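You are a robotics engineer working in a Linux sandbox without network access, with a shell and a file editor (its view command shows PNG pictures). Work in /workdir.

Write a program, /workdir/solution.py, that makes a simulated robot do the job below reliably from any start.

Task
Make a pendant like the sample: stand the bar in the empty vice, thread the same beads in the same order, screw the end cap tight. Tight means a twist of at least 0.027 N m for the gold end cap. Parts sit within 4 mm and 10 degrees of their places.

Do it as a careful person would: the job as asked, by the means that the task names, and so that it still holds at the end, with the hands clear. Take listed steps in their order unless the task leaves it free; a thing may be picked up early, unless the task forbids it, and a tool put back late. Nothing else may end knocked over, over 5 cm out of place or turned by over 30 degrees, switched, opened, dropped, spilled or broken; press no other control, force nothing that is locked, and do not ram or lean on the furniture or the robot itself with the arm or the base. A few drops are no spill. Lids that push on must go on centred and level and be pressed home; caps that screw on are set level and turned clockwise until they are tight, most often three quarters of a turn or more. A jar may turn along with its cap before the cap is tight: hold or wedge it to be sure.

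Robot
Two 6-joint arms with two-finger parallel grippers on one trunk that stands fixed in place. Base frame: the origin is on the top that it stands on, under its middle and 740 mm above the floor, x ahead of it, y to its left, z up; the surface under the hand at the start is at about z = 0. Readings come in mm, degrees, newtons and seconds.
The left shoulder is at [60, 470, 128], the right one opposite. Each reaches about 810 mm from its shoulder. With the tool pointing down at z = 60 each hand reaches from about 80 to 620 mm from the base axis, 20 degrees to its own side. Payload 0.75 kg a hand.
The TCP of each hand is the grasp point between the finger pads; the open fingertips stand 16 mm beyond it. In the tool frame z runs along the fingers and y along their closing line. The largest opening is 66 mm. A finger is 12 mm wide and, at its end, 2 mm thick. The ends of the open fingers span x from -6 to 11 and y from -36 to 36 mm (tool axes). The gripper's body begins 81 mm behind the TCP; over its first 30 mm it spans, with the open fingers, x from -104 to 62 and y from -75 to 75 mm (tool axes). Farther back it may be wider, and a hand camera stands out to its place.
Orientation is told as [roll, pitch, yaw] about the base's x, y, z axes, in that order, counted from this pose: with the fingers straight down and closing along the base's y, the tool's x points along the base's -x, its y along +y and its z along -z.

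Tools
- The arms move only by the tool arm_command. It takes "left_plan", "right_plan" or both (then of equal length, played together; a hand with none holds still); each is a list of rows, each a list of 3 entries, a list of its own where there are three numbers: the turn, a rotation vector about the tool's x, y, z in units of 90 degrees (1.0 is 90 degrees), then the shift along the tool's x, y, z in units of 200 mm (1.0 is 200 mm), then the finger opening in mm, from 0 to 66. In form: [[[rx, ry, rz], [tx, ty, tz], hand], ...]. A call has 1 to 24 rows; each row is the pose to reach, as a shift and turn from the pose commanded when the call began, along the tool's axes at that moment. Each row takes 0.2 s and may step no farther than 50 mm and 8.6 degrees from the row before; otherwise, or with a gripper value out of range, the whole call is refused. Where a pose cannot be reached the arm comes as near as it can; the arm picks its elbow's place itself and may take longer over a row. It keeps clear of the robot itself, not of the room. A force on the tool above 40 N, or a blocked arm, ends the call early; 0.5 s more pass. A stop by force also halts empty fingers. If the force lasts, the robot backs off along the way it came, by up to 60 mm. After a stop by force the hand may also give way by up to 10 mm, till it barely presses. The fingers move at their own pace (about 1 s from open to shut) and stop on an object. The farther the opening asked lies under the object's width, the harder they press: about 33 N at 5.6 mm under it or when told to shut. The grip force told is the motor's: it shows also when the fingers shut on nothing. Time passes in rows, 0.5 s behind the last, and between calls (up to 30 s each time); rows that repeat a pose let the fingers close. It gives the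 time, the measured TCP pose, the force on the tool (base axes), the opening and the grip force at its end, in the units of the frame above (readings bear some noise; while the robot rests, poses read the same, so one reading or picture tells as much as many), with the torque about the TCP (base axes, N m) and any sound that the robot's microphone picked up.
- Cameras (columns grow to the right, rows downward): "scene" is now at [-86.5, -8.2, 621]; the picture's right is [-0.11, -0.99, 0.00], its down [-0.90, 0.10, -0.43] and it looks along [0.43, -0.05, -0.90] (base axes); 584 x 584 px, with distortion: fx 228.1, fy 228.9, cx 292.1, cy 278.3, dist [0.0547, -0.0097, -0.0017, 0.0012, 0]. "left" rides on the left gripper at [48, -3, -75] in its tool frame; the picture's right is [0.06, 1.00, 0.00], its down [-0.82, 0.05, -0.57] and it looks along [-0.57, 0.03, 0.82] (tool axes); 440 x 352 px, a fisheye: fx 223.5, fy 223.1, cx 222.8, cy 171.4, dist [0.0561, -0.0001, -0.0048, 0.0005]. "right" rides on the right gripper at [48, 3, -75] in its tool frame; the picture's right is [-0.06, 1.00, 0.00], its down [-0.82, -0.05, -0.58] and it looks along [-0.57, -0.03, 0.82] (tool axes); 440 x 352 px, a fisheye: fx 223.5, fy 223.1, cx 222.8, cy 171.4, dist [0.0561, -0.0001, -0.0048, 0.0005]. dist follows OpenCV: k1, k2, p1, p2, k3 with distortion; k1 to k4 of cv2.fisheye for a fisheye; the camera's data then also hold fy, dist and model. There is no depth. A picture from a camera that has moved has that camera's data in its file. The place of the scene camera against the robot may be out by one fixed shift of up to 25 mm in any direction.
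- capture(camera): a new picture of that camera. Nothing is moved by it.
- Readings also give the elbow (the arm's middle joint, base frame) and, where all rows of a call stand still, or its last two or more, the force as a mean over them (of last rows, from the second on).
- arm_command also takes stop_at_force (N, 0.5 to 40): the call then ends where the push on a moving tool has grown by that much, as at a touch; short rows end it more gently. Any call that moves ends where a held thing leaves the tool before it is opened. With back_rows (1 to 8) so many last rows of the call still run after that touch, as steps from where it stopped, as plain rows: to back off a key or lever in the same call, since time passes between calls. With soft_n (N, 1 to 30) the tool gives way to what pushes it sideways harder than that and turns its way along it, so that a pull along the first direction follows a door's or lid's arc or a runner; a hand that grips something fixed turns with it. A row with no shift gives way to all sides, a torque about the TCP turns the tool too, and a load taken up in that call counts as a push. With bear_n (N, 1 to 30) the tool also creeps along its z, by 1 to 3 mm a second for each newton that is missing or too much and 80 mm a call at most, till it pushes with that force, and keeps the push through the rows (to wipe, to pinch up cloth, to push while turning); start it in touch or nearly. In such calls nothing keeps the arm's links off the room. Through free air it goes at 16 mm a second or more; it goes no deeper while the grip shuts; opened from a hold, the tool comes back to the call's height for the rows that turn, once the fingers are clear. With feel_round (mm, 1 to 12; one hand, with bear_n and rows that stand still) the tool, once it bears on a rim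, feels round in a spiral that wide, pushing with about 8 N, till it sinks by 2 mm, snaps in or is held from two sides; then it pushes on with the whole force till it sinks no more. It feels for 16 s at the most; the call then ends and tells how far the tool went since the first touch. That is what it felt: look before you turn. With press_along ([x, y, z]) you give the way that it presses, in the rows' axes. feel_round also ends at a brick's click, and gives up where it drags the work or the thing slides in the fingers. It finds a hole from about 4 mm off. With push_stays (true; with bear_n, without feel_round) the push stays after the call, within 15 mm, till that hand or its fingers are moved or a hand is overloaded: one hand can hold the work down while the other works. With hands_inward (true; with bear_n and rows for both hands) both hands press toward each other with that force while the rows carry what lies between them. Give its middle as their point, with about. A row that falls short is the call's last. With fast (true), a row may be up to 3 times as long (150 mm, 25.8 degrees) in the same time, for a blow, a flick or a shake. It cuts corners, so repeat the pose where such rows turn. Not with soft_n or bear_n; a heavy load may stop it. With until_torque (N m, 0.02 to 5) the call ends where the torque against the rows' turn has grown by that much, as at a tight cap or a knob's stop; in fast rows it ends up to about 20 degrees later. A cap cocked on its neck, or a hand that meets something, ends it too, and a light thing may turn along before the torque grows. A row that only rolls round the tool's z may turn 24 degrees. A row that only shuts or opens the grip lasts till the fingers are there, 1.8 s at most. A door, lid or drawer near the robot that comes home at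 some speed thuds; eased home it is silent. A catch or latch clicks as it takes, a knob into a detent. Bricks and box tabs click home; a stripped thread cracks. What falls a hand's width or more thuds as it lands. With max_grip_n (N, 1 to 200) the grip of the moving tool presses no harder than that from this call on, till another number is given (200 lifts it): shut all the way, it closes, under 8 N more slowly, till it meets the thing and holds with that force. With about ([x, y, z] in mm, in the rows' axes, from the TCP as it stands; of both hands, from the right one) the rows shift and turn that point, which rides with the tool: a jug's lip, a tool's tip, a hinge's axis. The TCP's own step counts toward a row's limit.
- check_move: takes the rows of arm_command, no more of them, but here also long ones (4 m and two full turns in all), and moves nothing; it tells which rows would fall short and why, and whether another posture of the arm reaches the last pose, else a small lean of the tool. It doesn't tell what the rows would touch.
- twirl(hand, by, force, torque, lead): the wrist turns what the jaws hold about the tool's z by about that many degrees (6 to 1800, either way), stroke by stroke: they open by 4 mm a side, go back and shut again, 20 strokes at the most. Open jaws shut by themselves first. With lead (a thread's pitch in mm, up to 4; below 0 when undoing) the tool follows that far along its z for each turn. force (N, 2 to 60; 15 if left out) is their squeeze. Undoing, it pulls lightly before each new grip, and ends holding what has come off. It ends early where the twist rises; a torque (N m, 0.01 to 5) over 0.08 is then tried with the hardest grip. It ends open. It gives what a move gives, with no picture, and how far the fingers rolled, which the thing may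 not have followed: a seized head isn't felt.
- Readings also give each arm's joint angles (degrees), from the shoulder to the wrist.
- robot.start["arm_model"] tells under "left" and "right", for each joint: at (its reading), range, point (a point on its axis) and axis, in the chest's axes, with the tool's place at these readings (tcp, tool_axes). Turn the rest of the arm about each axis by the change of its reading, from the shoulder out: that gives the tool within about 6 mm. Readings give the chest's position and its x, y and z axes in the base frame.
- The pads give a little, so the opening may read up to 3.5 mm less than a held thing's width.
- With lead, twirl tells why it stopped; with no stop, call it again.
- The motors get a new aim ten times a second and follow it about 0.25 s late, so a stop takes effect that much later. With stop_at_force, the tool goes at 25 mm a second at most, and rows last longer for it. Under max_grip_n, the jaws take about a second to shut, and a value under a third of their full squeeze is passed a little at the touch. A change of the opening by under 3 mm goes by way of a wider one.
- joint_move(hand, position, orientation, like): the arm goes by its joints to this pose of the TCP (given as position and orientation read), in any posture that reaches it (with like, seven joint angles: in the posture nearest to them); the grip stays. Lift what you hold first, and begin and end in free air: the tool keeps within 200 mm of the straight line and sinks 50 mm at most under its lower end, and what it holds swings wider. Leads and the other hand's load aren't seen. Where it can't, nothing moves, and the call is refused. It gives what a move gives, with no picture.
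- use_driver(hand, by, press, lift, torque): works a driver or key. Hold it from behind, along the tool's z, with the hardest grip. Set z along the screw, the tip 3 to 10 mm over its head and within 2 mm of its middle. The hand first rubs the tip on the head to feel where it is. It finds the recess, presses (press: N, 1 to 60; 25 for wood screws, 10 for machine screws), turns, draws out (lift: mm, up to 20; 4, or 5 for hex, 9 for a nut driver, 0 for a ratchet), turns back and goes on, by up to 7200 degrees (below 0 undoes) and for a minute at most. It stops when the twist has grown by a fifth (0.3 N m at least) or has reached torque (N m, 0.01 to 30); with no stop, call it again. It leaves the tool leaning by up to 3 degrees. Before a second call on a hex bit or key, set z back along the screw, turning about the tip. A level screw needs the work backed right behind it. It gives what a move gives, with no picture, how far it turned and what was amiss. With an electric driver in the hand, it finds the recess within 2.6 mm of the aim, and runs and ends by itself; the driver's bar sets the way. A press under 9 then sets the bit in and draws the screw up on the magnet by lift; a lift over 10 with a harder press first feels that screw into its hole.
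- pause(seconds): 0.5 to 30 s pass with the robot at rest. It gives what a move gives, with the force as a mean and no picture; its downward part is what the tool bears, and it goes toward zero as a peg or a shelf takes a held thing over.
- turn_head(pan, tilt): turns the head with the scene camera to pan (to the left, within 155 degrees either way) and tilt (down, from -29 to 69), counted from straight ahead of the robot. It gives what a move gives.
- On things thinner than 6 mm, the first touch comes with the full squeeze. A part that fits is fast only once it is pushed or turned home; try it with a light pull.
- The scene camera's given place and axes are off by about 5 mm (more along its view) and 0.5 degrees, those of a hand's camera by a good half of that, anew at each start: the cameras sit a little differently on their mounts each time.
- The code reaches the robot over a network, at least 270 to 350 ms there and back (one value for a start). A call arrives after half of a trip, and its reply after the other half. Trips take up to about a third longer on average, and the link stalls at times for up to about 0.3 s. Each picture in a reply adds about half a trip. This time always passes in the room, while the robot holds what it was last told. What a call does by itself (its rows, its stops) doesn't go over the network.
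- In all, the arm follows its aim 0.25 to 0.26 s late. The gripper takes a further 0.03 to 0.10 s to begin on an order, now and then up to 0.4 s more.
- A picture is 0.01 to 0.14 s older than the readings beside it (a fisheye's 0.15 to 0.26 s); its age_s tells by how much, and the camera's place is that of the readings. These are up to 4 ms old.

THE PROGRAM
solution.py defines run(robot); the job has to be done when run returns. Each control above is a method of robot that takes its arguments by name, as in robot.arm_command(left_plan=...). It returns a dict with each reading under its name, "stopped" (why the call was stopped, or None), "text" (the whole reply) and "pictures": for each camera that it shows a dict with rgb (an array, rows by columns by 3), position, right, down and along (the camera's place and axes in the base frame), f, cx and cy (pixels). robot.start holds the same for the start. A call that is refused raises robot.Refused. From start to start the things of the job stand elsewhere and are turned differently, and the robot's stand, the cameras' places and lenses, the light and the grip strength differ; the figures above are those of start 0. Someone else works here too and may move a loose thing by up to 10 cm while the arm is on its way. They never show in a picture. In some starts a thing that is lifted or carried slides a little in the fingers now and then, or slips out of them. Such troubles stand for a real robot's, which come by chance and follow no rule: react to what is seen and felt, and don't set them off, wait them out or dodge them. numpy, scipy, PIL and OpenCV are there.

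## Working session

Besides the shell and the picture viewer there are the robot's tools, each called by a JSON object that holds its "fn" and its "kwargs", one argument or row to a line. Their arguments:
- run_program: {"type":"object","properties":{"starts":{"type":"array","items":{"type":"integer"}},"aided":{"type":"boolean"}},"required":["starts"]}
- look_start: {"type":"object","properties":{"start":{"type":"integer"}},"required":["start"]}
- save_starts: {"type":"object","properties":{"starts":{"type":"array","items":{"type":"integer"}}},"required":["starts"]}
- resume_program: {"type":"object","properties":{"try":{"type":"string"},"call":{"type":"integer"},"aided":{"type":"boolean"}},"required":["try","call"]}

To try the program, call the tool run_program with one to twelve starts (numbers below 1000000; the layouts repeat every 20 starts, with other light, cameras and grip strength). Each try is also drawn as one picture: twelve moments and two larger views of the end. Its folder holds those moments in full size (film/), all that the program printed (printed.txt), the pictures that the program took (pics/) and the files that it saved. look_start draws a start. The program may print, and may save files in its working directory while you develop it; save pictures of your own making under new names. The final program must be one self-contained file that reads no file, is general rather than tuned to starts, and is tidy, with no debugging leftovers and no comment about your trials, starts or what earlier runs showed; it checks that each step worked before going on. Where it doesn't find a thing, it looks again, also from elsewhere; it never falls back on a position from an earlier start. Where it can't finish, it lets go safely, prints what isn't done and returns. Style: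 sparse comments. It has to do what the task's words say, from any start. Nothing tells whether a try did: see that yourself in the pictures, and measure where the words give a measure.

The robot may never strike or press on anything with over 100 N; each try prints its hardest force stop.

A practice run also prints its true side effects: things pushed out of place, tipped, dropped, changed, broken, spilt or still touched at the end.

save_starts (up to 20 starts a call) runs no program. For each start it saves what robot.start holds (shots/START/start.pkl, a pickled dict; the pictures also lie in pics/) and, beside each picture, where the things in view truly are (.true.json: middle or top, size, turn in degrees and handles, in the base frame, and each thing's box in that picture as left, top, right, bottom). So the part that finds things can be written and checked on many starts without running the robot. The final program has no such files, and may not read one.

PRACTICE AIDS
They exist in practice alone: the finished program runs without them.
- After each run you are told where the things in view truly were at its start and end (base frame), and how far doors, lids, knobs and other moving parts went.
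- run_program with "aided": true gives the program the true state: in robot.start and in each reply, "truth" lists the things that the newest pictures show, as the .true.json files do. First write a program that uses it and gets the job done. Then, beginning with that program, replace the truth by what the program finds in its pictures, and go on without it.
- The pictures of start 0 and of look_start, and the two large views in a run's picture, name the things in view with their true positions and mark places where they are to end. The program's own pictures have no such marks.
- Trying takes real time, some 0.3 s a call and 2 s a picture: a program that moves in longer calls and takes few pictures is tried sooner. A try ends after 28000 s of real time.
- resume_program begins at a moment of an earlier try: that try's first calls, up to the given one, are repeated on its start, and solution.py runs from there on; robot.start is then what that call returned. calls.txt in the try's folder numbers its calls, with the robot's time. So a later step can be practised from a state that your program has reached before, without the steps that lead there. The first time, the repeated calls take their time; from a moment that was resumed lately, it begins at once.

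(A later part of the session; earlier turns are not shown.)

```bash
cd /workdir; sed -n 430,860p src/g_job.py
```

```text
        """For each arm that can work at the rod, what that costs and the tool's axes for it."""
        points = obstacles(self.site, "bar", "vice")
        tip = self.rod_foot() + UP * BAR
        places = list(ROD_SIGHTS) + [TIPS + 14 * UP, TIPS - 62 * UP]
        best = {arm: min((awkwardness(arm, [pose_with(local, tip, tool_axes(yaw)) for local in places],
                                      PART_OPENING, points, 20.0), yaw) for yaw in YAWS) for arm in self.arms}
        least = cheapest([(cost, cost) for cost, _ in best.values()], "work at the vice")
        self.stations = {arm: (cost - least, tool_axes(yaw)) for arm, (cost, yaw) in best.items() if cost < least + 50}

    def visit_vice(self, arm):
        """Look at the vice before working at it: it may have been moved."""
        was = self.site.vice
        self.see_vice(arm, yaws=[yaw_of(self.stations[arm][1])])
        if norm(self.site.vice[:3] - was[:3]) > 12:
            self.plan_stations()
        if self.site.vice_tilted() or arm not in self.stations:
            raise Mishap("the vice has been moved")

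    def worker(self):
        return self.busy if self.busy in self.stations else min(self.stations, key=lambda arm: self.stations[arm][0])

    def rod_foot(self):
        return self.site.vice[:3] - UP * SEAT

    def rod_views(self, arm):
        """Pictures from close beside the rod's tip."""
        tip, R = self.rod_foot() + UP * BAR, self.stations[arm][1]
        above = pose_with(np.array([30.0, 0, TIP_Z + 14]), tip, R)
        self.go(arm, above, beside=["bar"], hold=0)
        views = []
        for local in ROD_SIGHTS:
            arm.move(*pose_with(local, tip, R), step=9, hold=2)
            views.append(arm.look())
        arm.move(*above, step=9, hold=0)
        self.refit_vice(views, (3, 1.5, 1.2))
        return views

    def top_bead(self, views, stack):
        """The last bead of a stack as the pictures place it, and how well it fits there."""
        kind = stack[-1]
        height = stack_top(stack) - shape_of(kind)[1] / 2
        gaps = np.arange(-1, 6.0) if kind == "gold" else (0.0,)
        middle, fit = find_part(views, kind, self.rod_foot() + UP * height, 7 * height / BAR, heights=gaps)
        return Part(kind, middle), fit

    def find_tip(self, views):
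        """The rod's tip, and how well the rod's outline fits there."""
        foot, free = self.rod_foot(), BAR - stack_top(self.stack)
        expected, spread = foot + UP * BAR, 4.0
        if self.stack:
            along = self.top_bead(views, self.stack)[0].middle - foot
            expected, spread = foot + along * BAR / along[2], BAR / along[2]

        def score(tips):
            return (np.mean([rod_score(view, foot, tips, free - 3) for view in views], axis=0)
                    - 0.1 * norm((tips - expected) / [spread, spread, 1.5]) ** 2)

        return climb(score, expected, 1.7 * spread + 0.4, 0.4, np.arange(-1.5, 1.6, 0.5))

    # small parts

    def points_about(self, part):
        points = obstacles(self.site, part)
        if part.middle[2] < BOARD_Z:
            rim = self.site.board.place(rectangle(BOARD_SIZE, 0.0, (120, 50))[0] * [1, 1, 0])
            points = np.r_[points, rim]
        return points

    def plan_grasp(self, part):
        """How to take a part: if it can be, upright with an arm that reaches the rod.

        A lying part is taken from over its top end, so that leaning the other way stands it up;
        where there is no room for that, it is taken by its ends and laid down elsewhere first.
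        """
        points, options = self.points_about(part), []
        if part.stands():
            ways = [(abs(lean), yaw, lean) for lean in (0, 12, -12, 24, -24) for yaw in YAWS]
        else:
            ends = heading(part.axis) + np.array([0, 180])
            ways = [(3 * (33 - abs(lean)), yaw, lean) for lean in (37, 31, 25, -21, -27, -33) for yaw in ends
                    if part.kind != "gold" or part.axis @ flat_dir(yaw) * lean < 0]
            ways += [(70 + abs(lean), yaw + 90, lean) for lean in (0, 20, -15) for yaw in ends]
        for arm, (cost, yaw, lean), shift in product(self.arms, ways, (0, 2.5, -2.5)):
            grasp = Grasp(arm, part, yaw, lean, shift)
            cost += self.stations[arm][0] if arm in self.stations and grasp.fit_to_thread() else 70 + 8 * abs(shift)
            options.append((cost + awkwardness(arm, [grasp.pose()], PART_OPENING, points), grasp))
        return cheapest(options, f"take the {part.kind} part")

    def examine(self, grasp):
        """Look at a part from close by and bring its place and its axis up to date. False if it is not there."""
        board, part, fits = self.site.board, grasp.part, []
        views = [self.look_at(grasp.arm, part.middle, np.array(local), PART_OPENING, [grasp.yaw], grasp.lean, [part])
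                 for local in ([40.0, 0, 55], [3.0, 0, 40])]
        axes = [UP] + [flat_dir(turn) for turn in range(0, 360 if part.kind == "gold" else 180, 10)]
        for level, axis in product((0.0, BOARD_Z), axes):
            if board.beyond(part.middle) * (1 if level else -1) < 8:
                guess = at_height(part.middle, level + resting_height(part.kind, axis))
                middle, fit = find_part(views, part.kind, guess, 7, axis)
                fits.append((fit + 0.15 * axis[2], middle, axis))
        _, part.middle, part.axis = max(fits, key=lambda fit: fit[0])
        return (min(part_score(view, part.kind, part.middle[None], part.axis)[0] for view in views) > 0.5
                and top_colour(views, part) == part.kind)

    def pick(self, grasp):
        arm, part, pose = grasp.arm, grasp.part, grasp.pose()
        self.go(arm, raised(pose, 16), PART_OPENING, beside=[part], hold=0)
        arm.move(*pose, step=4)
        arm.steer(at_height(pose[0] + pose[1] @ TIPS, arm.point(TIPS)[2]), TIPS, 0.9)
        arm.grip(0, max_grip_n=FULL_GRIP)
        self.load = Load(arm, part.kind, part.middle, grasp.axes(), arm.pose)
        arm.move(*raised(arm.pose, 20), step=5)
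        return self.load.held()

    def set_down(self, load):
        """Put a load down in a free place: a part standing, where it can be taken upright for threading."""
        site, arm = self.site, load.arm
        points, options = obstacles(site), []
        lean = np.clip(lean_of(load.axes.T), -31, 37)
        height = resting_height(load.kind, tool_axes(0, lean) @ load.axes[:, 2])
        if load.kind == "bar":
            lean, height = 45, ROD_RADIUS
        for spot in grid(180, 20) + [260, 0, 0]:
            floor = site.board.level(spot)
            spot[2] = floor + height - 0.7
            room = min(norm(points[:, :2] - spot[:2]).min(), abs(site.board.beyond(spot)) + 5, norm(spot[:2] - site.vice[:2]) - 30)
            if room > 20 and any(worker.can_reach(*pose_with(TIPS, spot, tool_axes(heading(spot - worker.shoulder))), 35)
                                 for worker in self.stations or self.arms):
                for turn in range(-135, 136, 45):
                    pose = over(pose_with(load.point, spot, tool_axes(heading(spot - arm.shoulder) + turn, lean)), floor)
                    options.append((awkwardness(arm, [pose], PART_OPENING, points) + max(0, 45 - room), (pose, floor)))
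        pose, floor = cheapest(options, f"set the {load.kind} part down")
        self.go(arm, raised(pose, 15), hold=0)
        load.check()
        arm.move(*pose, step=3)
        self.release(PART_OPENING)
        site.parts.insert(0, Part(load.kind, at_height(load.where(), floor + resting_height(load.kind, UP)), 100.0))
        arm.move(*raised(arm.pose, 20), step=5, hold=0)

    def seek_parts(self, kind):
        """Look for a part of this kind: about where one was last, then all over the table."""
        site = self.site
        for place in self.lost_at[::-1][:2] + [None]:
            if place is None:
                views = self.look_all_over()
            else:
                views = self.look_about(self.nearer_arm(place), place)
            for view in views:
                view.spots = small_things(view)
            for part in site.gather_spots(views):
                if part.strength > 6 * len(views) ** 0.7 + 10:
                    site.parts = [old for old in site.parts if norm(old.middle - part.middle) > 9] + [part]
            if any(part.kind == kind for part in site.parts):
                return
        raise Trouble(f"no {kind} part is to be found")

    def look_all_over(self):
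        views = []
        for arm in self.arms:
            for pose in SURVEY:
                self.go(arm, mirrored(arm, *pose), OPEN)
                views.append(arm.look())
        return views

    def fetch(self, kind):
        """Get a part of this kind, upright, into a hand that reaches the rod."""
        site = self.site
        for _ in range(10):
            if not any(part.kind == kind for part in site.parts):
                self.seek_parts(kind)
            part = next(part for part in site.parts if part.kind == kind)
            grasp, axis = self.plan_grasp(part), part.axis
            there = self.examine(grasp)
            as_planned = (axis @ part.axis if kind == "gold" else abs(axis @ part.axis)) > 0.92
            if there and not as_planned:
                continue
            site.parts.remove(part)
            if not (there and self.pick(grasp)):
                self.release(PART_OPENING)
                self.lost_at.append(part.middle)
            elif grasp.arm in self.stations and grasp.fit_to_thread():
                return self.load
            else:
                self.set_down(self.load)
        raise Trouble(f"the {kind} part cannot be picked up")

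    def see_load(self, load, views):
        """Bring the held part's place in the fingers up to date."""
        def score(points):
            return np.mean([part_score(view, load.kind, view.tool[0] + points @ view.tool[1].T,
                                       view.tool[1] @ load.axes[:, 2]) for view in views], axis=0)

        load.point, sureness = climb(lambda points: score(points) - 0.1 * points[:, 1] ** 2, load.point * [1, 0, 1], 4, 0.4)
        return sureness

    def enter(self, load):
        """Get the rod's tip into the hole of the held part, by light pecks, looking anew before each."""
        arm = load.arm
        self.visit_vice(arm)
        R = self.stations[arm][1]
        axes, level = R @ load.axes, rot_z(yaw_of(R))
        foot = -UP * shape_of(load.kind)[1] / 2
        knack = self.knacks[arm]
        knack.loosen()
        for _ in range(16):
            views = self.rod_views(arm)
            load.check()
            self.see_load(load, views)
            tip = self.find_tip(views)[0]
            hole, target = load.point + load.axes @ foot, tip + level[:, :2] @ knack.best()
            arm.move(*load.pose(target + UP * 14, axes, foot), step=7, hold=0)
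            arm.move(*load.pose(target + UP * 7, axes, foot), step=3)
            arm.steer(target, hole, 0.35)
            arm.swing(hole, tip[2] + 3)
            arm.steer(target, hole, 0.35)
            arm.swing(hole, tip[2] - 2)
            offset = (level.T @ (arm.point(hole) - tip))[:2]
            for depth in (4.5, 7):
                arm.swing(hole, tip[2] - depth)
            went_in = self.cap_has_caught(load) if load.kind == "gold" else tip[2] - arm.point(hole)[2] > 3.6
            knack.learn(offset, went_in)
            if went_in:
                return axes
            arm.swing(hole, tip[2] + 10)
        raise Mishap(f"the {load.kind} part does not go onto the rod")

    def thread(self, kind):
        if not (self.in_doubt and self.is_threaded(kind)):
            self.in_doubt = True
            load = self.fetch(kind)
            arm, axes = load.arm, self.enter(load)
            seat = self.rod_foot() + UP * (stack_top(self.stack) + shape_of(kind)[1] / 2)
            arm.move(*load.pose(seat + UP * 2, axes), step=4)
            self.release(PART_OPENING)
            self.rise(arm)
            if not self.is_threaded(kind):
                raise Mishap(f"the {kind} bead is not on the rod")
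        self.stack.append(kind)
        self.in_doubt = False

    def rise(self, arm):
        """Straight up, till the fingertips are well over the rod."""
        arm.move(*raised(arm.pose, max(5.0, self.rod_foot()[2] + BAR + 22 - arm.point(TIPS)[2])), step=8)
        arm.regain_aim()

    def is_threaded(self, kind):
        arm = self.worker()
        self.visit_vice(arm)
        views = self.rod_views(arm)
        bead, fit = self.top_bead(views, self.stack + [kind])
        return fit > 0.6 and top_colour(views, bead) == kind

    # the cap

    def cap_has_caught(self, load):
        """Lift the cap a little and sway it: if it has caught the thread, the beads go with it."""
        arm, pressed = load.arm, load.where()
        for height in (4.5, 6.5, 8.5):
            if load.where()[2] < pressed[2] + 2:
                arm.swing(load.point, pressed[2] + height)
        middle, (ahead, aside) = load.where(), rot_z(yaw_of(arm.pose[1])).T[:2]
        views, places = [], []
        for side in (-1, 1):
            arm.steer(middle + side * 2.5 * aside, load.point)
            views.append(arm.look())
            places.append(load.where())
        arm.steer(middle, load.point)
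        turns = np.radians(np.arange(-80, 81, 10))[:, None]
        girth = DRUM[0] * (np.cos(turns) * ahead + np.sin(turns) * aside)
        patch = np.concatenate([middle + girth - UP * below for below in np.arange(20, 45.0)])
        if share_followed(views, patch, places[1] - places[0]) < 0.33:
            return False
        arm.swing(load.point, pressed[2])
        return True

    def roll_range(self, arm):
        """The least and greatest reading of the last joint between which the hand can turn freely here."""
        points, ends = obstacles(self.site, "bar", "vice"), []
        for way in (-10, 10):
            q = arm.q.copy()
            while abs(q[5] + way) < ROLL_LIMIT - 10 and hand_gap(
                    arm.true_pose(q + np.eye(6)[5] * way), PART_OPENING, points) > 8:
                q[5] += way
            ends.append(q[5])
        return ends

    def grip_cap(self, arm, roll):
        """Take a new hold of the cap, with the last joint at `roll`, and bring the pendant upright."""
        upright = self.rod_foot() + UP * (stack_top(self.stack) + CAP[1] / 2 + 1)
        local = np.array([1.5, 0, TIP_Z - CAP[1] / 2 + 2])
        self.release(PART_OPENING)
        arm.roll(roll - arm.q[5])
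        arm.regain_aim()
        arm.move(*pose_with(local, upright, tool_axes(yaw_of(arm.pose[1]))), step=3)
        arm.swing(local, upright[2])
        cap, fit = find_part([arm.look()], "gold", upright, 7)
        if fit < 0.4:
            raise Mishap("the cap is not on the rod")
        ahead = flat_dir(yaw_of(arm.pose[1]))
        arm.steer(upright + ahead * (ahead @ (cap - upright)), local)
        arm.grip(0, max_grip_n=CAP_GRIP)
        arm.steer(upright, local * [0, 0, 1])

    def idle_twist(self, arm, roll):
        """What the last joint reads about `roll` while it turns with the fingers open."""
        self.release(PART_OPENING)
        arm.roll(roll - 15 - arm.q[5])
        arm.roll(4)
        return np.mean([arm.roll(CREEP) for _ in range(30)])

    def screw(self, arm):
        """Turn the cap till its twist, read against that of the idle hand, shows it tight. Returns the twist.

        The readings are noisy and a tight cap takes the vice along, so the hand only creeps once they rise.
        """
        low, high = self.roll_range(arm)
        idle, turned = self.idle_twist(arm, low + 15), 0.0
        while turned < 2700:
            self.grip_cap(arm, low)
            twists, tight = [], False
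            while not tight and arm.q[5] < high - (0 if twists else 20):
                twists.append(arm.roll(CREEP if twists else STRIDE))
                tight = is_tight(twists[1:], idle)
                if np.mean(twists) - idle < 0.6 * TIGHT:
                    twists = []
            turned += arm.q[5] - low
            if tight:
                idle = (idle + 2 * self.idle_twist(arm, arm.q[5])) / 3
                if is_tight(twists[1:], idle, 1.0):
                    return np.mean(twists[1:]) - idle
        raise Trouble("the cap does not come tight")

    def close(self):
        if not (self.in_doubt and self.is_threaded("gold")):
            self.in_doubt = True
            self.enter(self.fetch("gold"))
        twist = self.screw(self.busy)
        self.rise(self.busy)
        if not self.is_threaded("gold"):
            raise Mishap("the cap is not on the rod")
        return twist

    # the whole job

    def stand_bar(self):
        if not self.site.bar_in_vice:
            self.level_vice()
            self.set_bar(self.load or self.take_bar())
        self.plan_stations()
        for _ in range(3):
            if self.find_tip(self.rod_views(self.worker()))[1] > 0.27:
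                return
            self.visit_vice(self.worker())
        raise Trouble("the bar does not stand in the vice")

    def get_clear(self):
        """Raise the hand; it is opened first unless it still has its load."""
        arm = self.busy
        if not (self.load and self.load.held()):
            self.lost_at.append(arm.point(TIPS))
            self.release(np.clip(arm.width + 14, PART_OPENING, OPEN))
        self.rise(arm)

    def recover(self):
        self.get_clear()
        if self.load and self.load.kind != "bar":
            self.set_down(self.load)
        if self.site.bar_in_vice and self.site.vice_tilted():
            self.level_vice()
            self.plan_stations()

    def persist(self, step, *arguments):
        """Do a step, and set about it anew after a mishap."""
        for attempt in range(6):
            try:
                if attempt:
                    self.recover()
                return step(*arguments)
            except Mishap as mishap:
                print("Trying again:", mishap)
        raise Trouble("too much has gone wrong")

    def survey(self):
        site = self.site
        for arm in self.arms:
            arm.regain_aim()
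        site.look_round(SURVEY)
        self.busy = self.arms[1]
        site.survey()

    def run(self):
        self.survey()
        self.order = self.persist(self.read_sample)
        print("The sample, from the vice up:", ", ".join(self.order))
        self.persist(self.stand_bar)
        for kind in self.order:
            self.persist(self.thread, kind)
        twist = self.persist(self.close)
        print(f"Done: the cap took a twist of {twist:.3f} N m.")
        self.done = True
        self.park(self.busy)

    def give_up(self, reason):
        """Say what is left to do, put down what is held and take the hand away."""
        beads = " ".join(self.order[len(self.stack):]) if self.order else "all"
        left = ["stand the bar in the vice"] * (not self.site.bar_in_vice)
        left += [f"thread the beads ({beads})"] * bool(beads) + ["screw the cap tight"] * (not self.done)
        print(f"Stopped: {reason}. Not done: {'; '.join(left) or 'park the hand'}.")
        try:
            if self.busy:
                self.get_clear()
                if self.load:
                    self.set_down(self.load)
                self.park(self.busy)
        except (Trouble, self.robot.Refused) as trouble:
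            print(f"The hand is not parked: {trouble}.")


def run(robot):
    job = Job(robot)
    try:
        job.run()
    except (Trouble, robot.Refused) as trouble:
        job.give_up(trouble)
```

```bash
cd /workdir; cat src/c_see.py src/e_vice.py
```

```text
# ---------------------------------------------------------------- seeing

BOARD_SIZE = np.array([380.0, 160.0])
BOARD_Z = 12.0
BOARD_RIM = 2.8
AREA = np.array([[-60.0, -480.0], [600.0, 480.0]])
# Radius and height of each kind of small part.
DRUM, SPACER, CAP = (7.0, 11.0), (5.5, 8.0), (6.0, 13.0)
# Hue and least saturation of each colour; what is paler is silver.
HUES = {"orange": (19, 0.33), "gold": (42, 0.32), "green": (117, 0.15), "teal": (182, 0.17), "blue": (232, 0.2),
        "purple": (265, 0.17), "pink": (335, 0.1)}
# Hue and saturation on a bead's side, where light from the table falls.
SIDE_HUES = {"orange": (21, 0.78), "gold": (40, 0.78), "green": (102, 0.4), "teal": (164, 0.42), "blue": (242, 0.35),
             "purple": (297, 0.33), "pink": (357, 0.27), "silver": (45, 0.05)}
FINGER_SOLIDS = [[(8.6, 0, 16), (8.6, 2, 16), (-1.1, 0, 16), (-1.1, 2, 16), (18.4, 27, -35), (18.4, 5, -35),
                  (-20, 27, -35), (-20, 5, -35)],
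                 [(18.4, 27, -35), (18.4, 5, -35), (-20, 27, -35), (-20, 5, -35), (32, 28, -58), (32, 5, -58),
                  (-31, 28, -62), (-31, 6, -62)]]


def shape_of(kind):
    return {"silver": SPACER, "gold": CAP}.get(kind, DRUM)


def resting_height(kind, axis):
    """How high a part's middle is over what it rests on."""
    radius, height = shape_of(kind)
    return height / 2 * abs(axis[2]) + radius * norm(axis[:2])


def to_lab(rgb):
    return cv2.cvtColor(np.ascontiguousarray(rgb, np.float32) / 255, cv2.COLOR_RGB2LAB)


def free_pixels(view):
    """The part of a picture that neither the fingers nor the lens's rim cover."""
    if not hasattr(view, "free"):
        h, w = view.rgb.shape[:2]
        view.free = np.ones((h, w), np.uint8)
        if view.fisheye:
            p, R = view.tool
            t = np.linspace(0, 1, 7)[:, None, None, None]
            for side in (-1, 1):
                for solid in FINGER_SOLIDS:
                    corners = (np.array(solid, float) + [0, view.width / 2, 0]) * [1, side, 1]
                    dense = (corners[:, None] * t + corners[None] * (1 - t)).reshape(-1, 3)
                    hull = cv2.convexHull(view.project(p + dense @ R.T).round().astype(np.int32))
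                    cv2.fillConvexPoly(view.free, hull, 0)
            v, u = np.indices((h, w))
            view.free[(np.hypot(u - view.middle[0], v - view.middle[1]) > 245) | (v > h - 40)] = 0
        view.free = view.free.astype(np.float32)
    return view.free


class Plan:
    """A picture redrawn from straight above, on a level plane."""

    def __init__(self, view, z, low=AREA[0], high=AREA[1], cell=1.0):
        self.low, self.cell, self.z = np.array(low, float), cell, z
        x, y = np.meshgrid(np.arange(low[0], high[0], cell), np.arange(low[1], high[1], cell), indexing="ij")
        self.points = np.stack([x, y, np.full_like(x, z)], -1).astype(np.float32)
        uv = view.project(self.points).astype(np.float32)
        self.rgb = cv2.remap(view.rgb, uv, None, cv2.INTER_LINEAR, borderMode=cv2.BORDER_REPLICATE)
        ray = unit(self.points - view.pos.astype(np.float32))
        self.slant = np.degrees(np.arccos(np.clip(-ray[..., 2], -1, 1)))
        self.valid = (cv2.remap(free_pixels(view), uv, None, cv2.INTER_LINEAR) > 0.99) & (ray @ view.R[:, 2] > 0.2)

    def place(self, row, col):
        return np.r_[self.low + self.cell * np.array([row, col]), self.z]


def peaks(score, least, spacing):
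    top = ndimage.maximum_filter(score, spacing)
    rows, cols = np.nonzero((score == top) & (score > least))
    order = np.argsort(-score[rows, cols])
    return list(zip(rows[order], cols[order]))


def colour_name(rgb):
    hue, saturation, _ = cv2.cvtColor(np.float32(rgb / (np.max(rgb) + 1e-6))[None, None], cv2.COLOR_RGB2HSV)[0, 0]
    name = min(HUES, key=lambda n: abs(wrap(HUES[n][0] - hue)))
    return name if saturation > HUES[name][1] else "silver"


def side_colours(rgb):
    """For each of some colours, the number of the nearest entry in SIDE_HUES."""
    hue, saturation, _ = cv2.cvtColor(np.float32(rgb / 255)[None], cv2.COLOR_RGB2HSV)[0].T
    known = np.array([s * np.exp(1j * np.radians(h)) for h, s in SIDE_HUES.values()])
    return np.abs((saturation * np.exp(1j * np.radians(hue)))[:, None] - known).argmin(1)


def small_things(view, around=None, span=150.0):
    """Bead-sized spots that differ from all that lies around them: (pixel, colour, contrast)."""
    middle = view.pos[:2] if around is None else np.asarray(around)[:2]
    span = 1.2 * view.pos[2] if around is None else span
    low, high = np.maximum(middle - span, AREA[0]), np.minimum(middle + span, AREA[1])
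    if (high - low).min() < 40:
        return []
    plan = Plan(view, BOARD_Z, low, high)
    lab = to_lab(plan.rgb)
    light = lab[..., 0]
    detail = np.sqrt(cv2.GaussianBlur((light - cv2.GaussianBlur(light, (0, 0), 2.5)) ** 2, (0, 0), 2.5))
    feature = np.dstack([cv2.GaussianBlur(lab, (0, 0), 2.5) * np.float32([0.7, 1, 1]), 4 * detail])
    h, w = light.shape
    padded = cv2.copyMakeBorder(feature, 20, 20, 20, 20, cv2.BORDER_REPLICATE)
    score = np.full((h, w), np.inf, np.float32)
    for angle in np.radians(np.arange(0, 360, 15)):
        i, j = 20 + int(round(15 * np.cos(angle))), 20 + int(round(15 * np.sin(angle)))
        score = np.minimum(score, ((padded[i:i + h, j:j + w] - feature) ** 2).sum(2))
    clear = cv2.erode(plan.valid.astype(np.uint8), np.ones((19, 19), np.uint8)) > 0
    score = cv2.GaussianBlur(np.sqrt(score), (0, 0), 2) * (clear & (plan.slant < 52))
    found = []
    for row, col in peaks(score, 6.0, 17):
        if not clear[max(row - 1, 0):row + 2, max(col - 1, 0):col + 2].all():
            continue
        patch = plan.rgb[max(row - 4, 0):row + 5, max(col - 4, 0):col + 5].reshape(-1, 3)
        found.append((view.project(plan.place(row, col)), np.median(patch, axis=0), float(score[row, col])))
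    return found


def part_outline(view, foot, kind, axis=UP):
    """Silhouette of a bead or cap standing on `foot`: pixels and outward normals."""
    radius, height = shape_of(kind)
    rings = {"silver": [(0, 1), (1, 1)], "gold": [(0, 0.97), (0.6, 1), (0.8, 0.87), (0.93, 0.55), (1, 0.1)]}.get(
        kind, [(0, 0.84), (0.2, 0.95), (0.5, 1), (0.8, 0.95), (1, 0.84)])
    a = unit(np.cross(axis, [0.6, 0.7, 0.4]))
    t = np.radians(np.arange(0, 360, 10))[:, None]
    circle = a * np.cos(t) + np.cross(axis, a) * np.sin(t)
    uv = view.project(np.concatenate([foot + axis * h * height + circle * r * radius for h, r in rings]))
    t = np.radians(np.arange(0, 360, 9))
    normal = np.c_[np.cos(t), np.sin(t)]
    support = uv @ normal.T
    weight = np.exp((support - support.max(0)) * 12)
    return (weight.T @ uv) / weight.sum(0)[:, None], normal


def centre_part(view, guess, kind):
    """Pixel of a standing part's middle, from its silhouette, and how well the silhouette fits."""
    height = shape_of(kind)[1]
    uv, normal = part_outline(view, guess - UP * height / 2, kind)
    middle = view.project(guess)
    image = cv2.GaussianBlur(to_lab(view.rgb), (0, 0), 0.6) * np.float32([0.6, 1, 1])
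    reach = 2.0 + 2.0 * view.px_per_mm(guess)

    def outline(x):
        moved = middle + (uv - middle) * (1 + x[2] / 100) + x[:2]
        return moved, normal, view.inside(moved, 2) & (sample(free_pixels(view), moved + 2 * normal) > 0.5)

    x, share = fit_outline(image, outline, [0, 0, 0], (reach, 0.6 * reach, 2.0), np.array([8, 8, 1.5]), faint=1.5)
    return middle + x[:2], share * outline(x)[2].mean()


def slopes(view, uv):
    """Products of the picture's gradients (xx, xy, yy) at some pixels; zero on the fingers."""
    if not hasattr(view, "slopes"):
        lab = cv2.GaussianBlur(to_lab(view.rgb), (0, 0), 0.5)
        gx, gy = cv2.Scharr(lab, -1, 1, 0) / 64, cv2.Scharr(lab, -1, 0, 1) / 64
        hidden = cv2.erode(free_pixels(view), np.ones((3, 3)), borderValue=0)[..., None]
        view.slopes = np.dstack([(gx * gx).sum(2), (gx * gy).sum(2), (gy * gy).sum(2)]) * hidden
    return np.moveaxis(sample(view.slopes, uv), -1, 0)


def edge_score(view, uv, normal):
    """How clearly the picture has an edge across each normal, whatever its sign."""
    xx, xy, yy = slopes(view, uv)
    across = np.maximum(xx * normal[..., 0] ** 2 + 2 * xy * normal[..., 0] * normal[..., 1] + yy * normal[..., 1] ** 2, 0)
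    return np.log((1 + across) / (1 + 2 * np.maximum(xx + yy - across, 0) + 0.02 * across))


def rim_score(view, uv, outward):
    """How much busier the picture is on an outline than just outside it; this suits glittering metal."""
    on, outside = (np.sqrt(slopes(view, at)[::2].sum(0)) for at in (uv, uv + 2.2 * outward))
    return np.log((1 + on) / (1 + outside))


def grid(reach, step, heights=(0.0,)):
    x, y = (np.arange(-round(r / s), round(r / s) + 1) * s for r, s in np.broadcast(reach * np.ones(2), step))
    return np.stack(np.meshgrid(x, y, heights, indexing="ij"), -1).reshape(-1, 3)


def climb(score, start, reach, step, heights=(0.0,)):
    """The point near `start` at which score(points) is highest, and that score."""
    for points in (grid(reach, step, heights), grid(step, step / 4)):
        scores = score(start + points)
        start = start + points[scores.argmax()]
    return start, float(scores.max())


def top_colour(views, part):
    """The name of the colour that most of a part's visible face has."""
    radius, height = shape_of(part.kind)
    colours = []
    for view in views:
        uv, _ = part_outline(view, part.middle - part.axis * height / 2, part.kind, part.axis)
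        uv = uv.mean(0) + (uv - uv.mean(0)) * np.array([0.3, 0.5, 0.7])[:, None, None]
        seen = sample(free_pixels(view), uv) > 0.9
        colours += list(sample(view.rgb.astype(np.float32), uv)[seen] / view.arm.white)
    return colour_name(np.median(colours, axis=0)) if colours else None


def part_score(view, kind, middles, axis=UP):
    """How well the silhouette of a part fits at each of some places close together."""
    middle = middles.mean(0)
    uv, normal = part_outline(view, middle - axis * shape_of(kind)[1] / 2, kind, axis)
    scale = norm(middle - view.pos) / norm(middles - view.pos)
    moved = view.project(middles)[:, None] + (uv - view.project(middle)) * scale[:, None, None]
    return edge_score(view, moved, normal).mean(1)


def find_part(views, kind, guess, reach, axis=UP, heights=(0.0,)):
    """The middle of a part near the guess, and how well its silhouette fits there."""
    return climb(lambda middles: np.mean([part_score(view, kind, middles, axis) for view in views], 0),
                 guess, reach, 0.5, heights)


# ---------------------------------------------------------------- the vice and the bar

VICE_RADIUS, VICE_FOOT, VICE_TOP = 30.0, 6.0, 24.0
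VICE_BLOCK, SLOT = np.array([36.0, 28.0]), np.array([17.0, 4.0])
HOLDER, HOLDER_TOP = np.array([36.3, 24.3]), 26.0
# The bar from its foot up: half the tab's width, the depth in a slot, the collar's top, the rod's tip.
TAB, SEAT, COLLAR, BAR = 8.0, 12.0, 18.0, 85.0
ROD_RADIUS, CHAMFER, EYE = 1.5, 0.7, 4.0


def brightness(view):
    return (view.rgb.astype(np.float32).mean(2) / 255) ** 1.5


def blueness(view):
    return (view.rgb[..., 2].astype(np.float32) / 255) ** 1.5


def fit_edges(views, model, x0, spread, reaches, image=brightness):
    """Fit parameters so that the edges of model(x, view) lie on steps in brightness.

    The model gives points, tangents, the sign of each step (0: either) and a weight (0: hidden).
    Reaches are in mm. Returns the parameters and the share of the points that met an edge.
    """
    x0 = np.array(x0, float)
    x, share = x0.copy(), 0.0
    pictures = [cv2.GaussianBlur(image(view), (0, 0), 0.5) for view in views]
    for reach in reaches:
        sights, visible = [], 0
        for view, picture in zip(views, pictures):
            points, tangents, signs, weight = model(x, view)
            uv, normal = outline_of(view, points, tangents)
            pixels = max(1.5, reach * view.px_per_mm(points[0]))
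            weight = weight * view.inside(uv, 3) * np.all(
                [sample(free_pixels(view), uv + k * normal) > 0.9 for k in (-2, 2)], axis=0)
            offset, strength = find_edges(picture, uv, normal, pixels, signs)
            use = (weight > 0) & (strength > 0.03)
            visible += (weight > 0).sum()
            sights.append((view, use, (uv + normal * offset[:, None])[use], normal[use], weight[use]))
        weights = np.concatenate([s[-1] for s in sights])
        if len(weights) < len(x) + 6:
            return x, 0.0

        def gaps(y):
            return np.concatenate([((view.project(model(y, view)[0][use]) - target) * normal).sum(1)
                                   for view, use, target, normal, _ in sights])

        def misfit(y):
            d = gaps(y) / max(0.3, reach / 6)
            return np.r_[weights * d / (1 + d * d / 2) ** 0.45, 2 * (y - x0) / spread]

        x = least_squares(misfit, x, x_scale=np.minimum(spread, 1.0), max_nfev=10, ftol=1e-3).x
        share = (np.abs(gaps(x)) < 0.7).sum() / visible
    return x, share


def rectangle(size, z, counts):
    """Points and anticlockwise tangents on a level rectangle."""
    corners = np.array([[1, 1, 0], [-1, 1, 0], [-1, -1, 0], [1, -1, 0]]) * np.r_[size / 2, 0] + UP * z
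    sides = [along_edges([(corners[k], corners[(k + 1) % 4])], counts[k % 2]) for k in range(4)]
    return [np.concatenate(part) for part in zip(*sides)]


def vice_axes(x):
    return from_rotvec([x[4], x[5], 0]) @ rot_z(x[3])


def vice_edges(x, view):
    """x: the slot's middle on the block's top, its heading, and the vice's tilt about x and y."""
    R = vice_axes(x)
    eye = R.T @ (view.pos - x[:3]) + UP * VICE_TOP
    t = np.radians(np.arange(0, 360, 9))
    out = np.c_[np.cos(t), np.sin(t), 0 * t]
    far = out @ eye < VICE_RADIUS
    rim = out * VICE_RADIUS + UP * VICE_FOOT * far[:, None]
    past = rim + (eye - rim) * ((np.linspace(VICE_FOOT, VICE_TOP, 5)[:, None] - rim[:, 2]) / (eye - rim)[:, 2])[..., None]
    hidden = (np.abs(past[..., :2]) < VICE_BLOCK / 2 + 1.5).all(-1).any(0)
    top, slot = rectangle(VICE_BLOCK, VICE_TOP, (8, 7)), rectangle(SLOT, VICE_TOP, (7, 2))
    points, tangents = np.r_[rim, top[0], slot[0]], np.r_[np.cross(UP, out), top[1], slot[1]]
    signs = np.r_[np.full(len(rim), -1), np.zeros(len(top[0])), np.full(len(slot[0]), -1)]
    weight = np.r_[0.6 * ~hidden, np.ones(len(top[0]) + len(slot[0]))]
    return x[:3] + (points - UP * VICE_TOP) @ R.T, tangents @ R.T, signs, weight


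def holder_edges(x, view):
    """x: the middle of the holder's top and its heading."""
    R = rot_z(x[3])
    eye = R.T @ (view.pos - x[:3])
    points, tangents = rectangle(HOLDER, 0.0, (9, 6))
    near = (np.cross(tangents, UP) * (eye - points)).sum(1) > 0
    points = points - UP * near[:, None] * (HOLDER_TOP - BOARD_Z)
    return x[:3] + points @ R.T, tangents @ R.T, np.full(len(points), -1), np.ones(len(points))


def nearest_views(views, point, count):
    """The views that show the point largest and unhidden."""
    def size(view):
        uv = view.project(point + 20 * np.array([[1, 0, 0], [-1, 0, 0], [0, 1, 0], [0, -1, 0]]))
        return view.px_per_mm(point) * (view.inside(uv, 4) * sample(free_pixels(view), uv)).mean() ** 2
    return sorted(views, key=size, reverse=True)[:count]


def place_vice(views, board, middle):
    """Fit a vice near `middle`: flat on the board, flat on the table, or propped on the board's edge."""
    views = nearest_views(views, middle, 4)
    out = board.outward(middle)
    guesses = [(board.level(middle), 0.0)]
    if -6 < board.beyond(middle) < VICE_RADIUS + 4:
        slope = np.degrees(np.arctan2(BOARD_Z, VICE_RADIUS + max(board.beyond(middle), 0)))
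        guesses.append((VICE_RADIUS * np.sin(np.radians(slope)), slope))
    fits = []
    for level, slope in guesses:
        tilt = slope * np.cross(UP, out)
        top = at_height(middle, level) + from_rotvec(tilt) @ UP * VICE_TOP
        spread = np.array([4, 4, 1, 20, 0.05, 0.05]) + (slope > 0) * np.array([0, 0, 1, 0, 3, 3])
        fits += [fit_edges(views, vice_edges, np.r_[top, yaw, tilt[:2]], spread, (7, 4, 2)) for yaw in range(0, 180, 30)]
    return max(fits, key=lambda fit: fit[1])


def sample_cap(views, place, reach):
    """The top of the sample's vice, found by the cap straight over it, and how well that cap fits."""
    cap = at_height(place, BOARD_Z + VICE_TOP - SEAT + BAR)
    cap, fit = find_part(nearest_views(views, cap, 5), "gold", cap, reach)
    return at_height(cap, BOARD_Z + VICE_TOP), fit


def rod_score(view, foot, tips, free):
    """How well the outline of the rod's free, chamfered end fits, for each place of its tip."""
    axis, sight = unit(tips - foot)[:, None], unit(tips - view.pos)[:, None]
    side = unit(np.cross(axis, sight))
    turn = np.radians(np.arange(10, 171, 20))[:, None]
    normal = np.cos(turn) * side + np.sin(turn) * np.cross(sight, side)
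    rise = (normal * axis).sum(-1, keepdims=True)
    out = unit(normal - rise * axis)
    end = np.where(rise < 0.707, ROD_RADIUS * out - CHAMFER * axis, (ROD_RADIUS - CHAMFER) * out)
    down = np.linspace(1.2, min(free, 24), 10)[:, None] * axis
    points = tips[:, None] + np.concatenate([ROD_RADIUS * side - down, -ROD_RADIUS * side - down, end], axis=1)
    tangents = np.concatenate([down, -down, np.cross(sight, normal)], axis=1)
    uv, outward = outline_of(view, points, tangents)
    return (rim_score(view, uv, outward) + 0.2 * edge_score(view, uv, outward)).mean(1)


def end_score(view, feet, ups):
    """How clearly the rod is there up to its tip and not beyond it."""
    there, beyond = (rod_score(view, feet, feet + ups * length, 6) for length in (BAR, BAR + 7))
    return there - beyond


def tab_score(view, feet, axes):
    """How well the face of the tab, a D with a hole, fits for each place of the bar's foot with its axes."""
    corners = np.array([[-TAB, 0, TAB], [-TAB, 0, 0], [0, 0, 0], [TAB, 0, 0], [TAB, 0, TAB]])
    points, tangents = along_edges([(corners[k], corners[k + 1]) for k in (0, 1, 2, 3)], 6)
    for radius, turns in ((TAB, np.r_[10:50:12, 134:180:12]), (EYE, np.arange(0, 360, 30))):
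        out = np.array([rot_y(-turn)[:, 0] for turn in turns])
        points, tangents = np.r_[points, UP * TAB + radius * out], np.r_[tangents, np.cross(out, [0, 1, 0])]
    turned = axes.swapaxes(1, 2)
    return edge_score(view, *outline_of(view, feet[:, None] + (points + [0, ROD_RADIUS, 0]) @ turned, tangents @ turned)).mean(1)


def share_followed(views, patch, shift):
    """What share of the hand's shift between two pictures the surface at `patch` has followed."""
    shares = np.linspace(-0.3, 1.5, 19)
    colours = []
    for view, sign in zip(views, (-0.5, 0.5)):
        uv = view.project(patch + sign * shares[:, None, None] * shift)
        seen = sample(free_pixels(view), uv) > 0.9
        colours.append(np.where(seen[..., None], sample(to_lab(view.rgb), uv), np.nan))
    return shares[np.nanmean(norm(colours[0] - colours[1]), axis=1).argmin()]


def stack_colours(views, foot, axis=UP):
    """For each mm up a pendant from its collar, the share of the views that see each colour there."""
    heights = np.arange(0.5, BAR - COLLAR + 12)
    votes = np.zeros((len(heights), len(SIDE_HUES)))
    for view in views:
        towards = view.pos - (foot + 35 * axis)
        front = unit(towards - axis * (towards @ axis))
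        weight = (view.px_per_mm(foot + 35 * axis) * (unit(towards) @ front)) ** 4
        for turn in (-20, 0, 20):
            uv = view.project(foot + heights[:, None] * axis + 6.3 * from_rotvec(turn * axis) @ front)
            seen = view.inside(uv, 2) & (sample(free_pixels(view), uv) > 0.9)
            votes[np.arange(len(uv)), side_colours(sample(view.rgb.astype(np.float32), uv) / view.arm.white)] += weight * seen
    return dict(zip(SIDE_HUES, votes.T / (votes.sum(1) + 1e-9)))


def read_order(colours):
    """The beads, from the collar up, that best explain the colours below the cap."""
    best = {0: (0.0, [])}
    for top in range(1, int(BAR - COLLAR) - 2):
        options = []
        for kind in colours:
            low = top - int(shape_of(kind)[1])
            if kind != "gold" and low in best:
                options.append((best[low][0] + colours[kind][low:top].sum(), best[low][1] + [kind]))
        if options:
            best[top] = max(options)
    return max((score + colours["gold"][top:top + int(CAP[1])].sum(), order) for top, (score, order) in best.items())[1]
```

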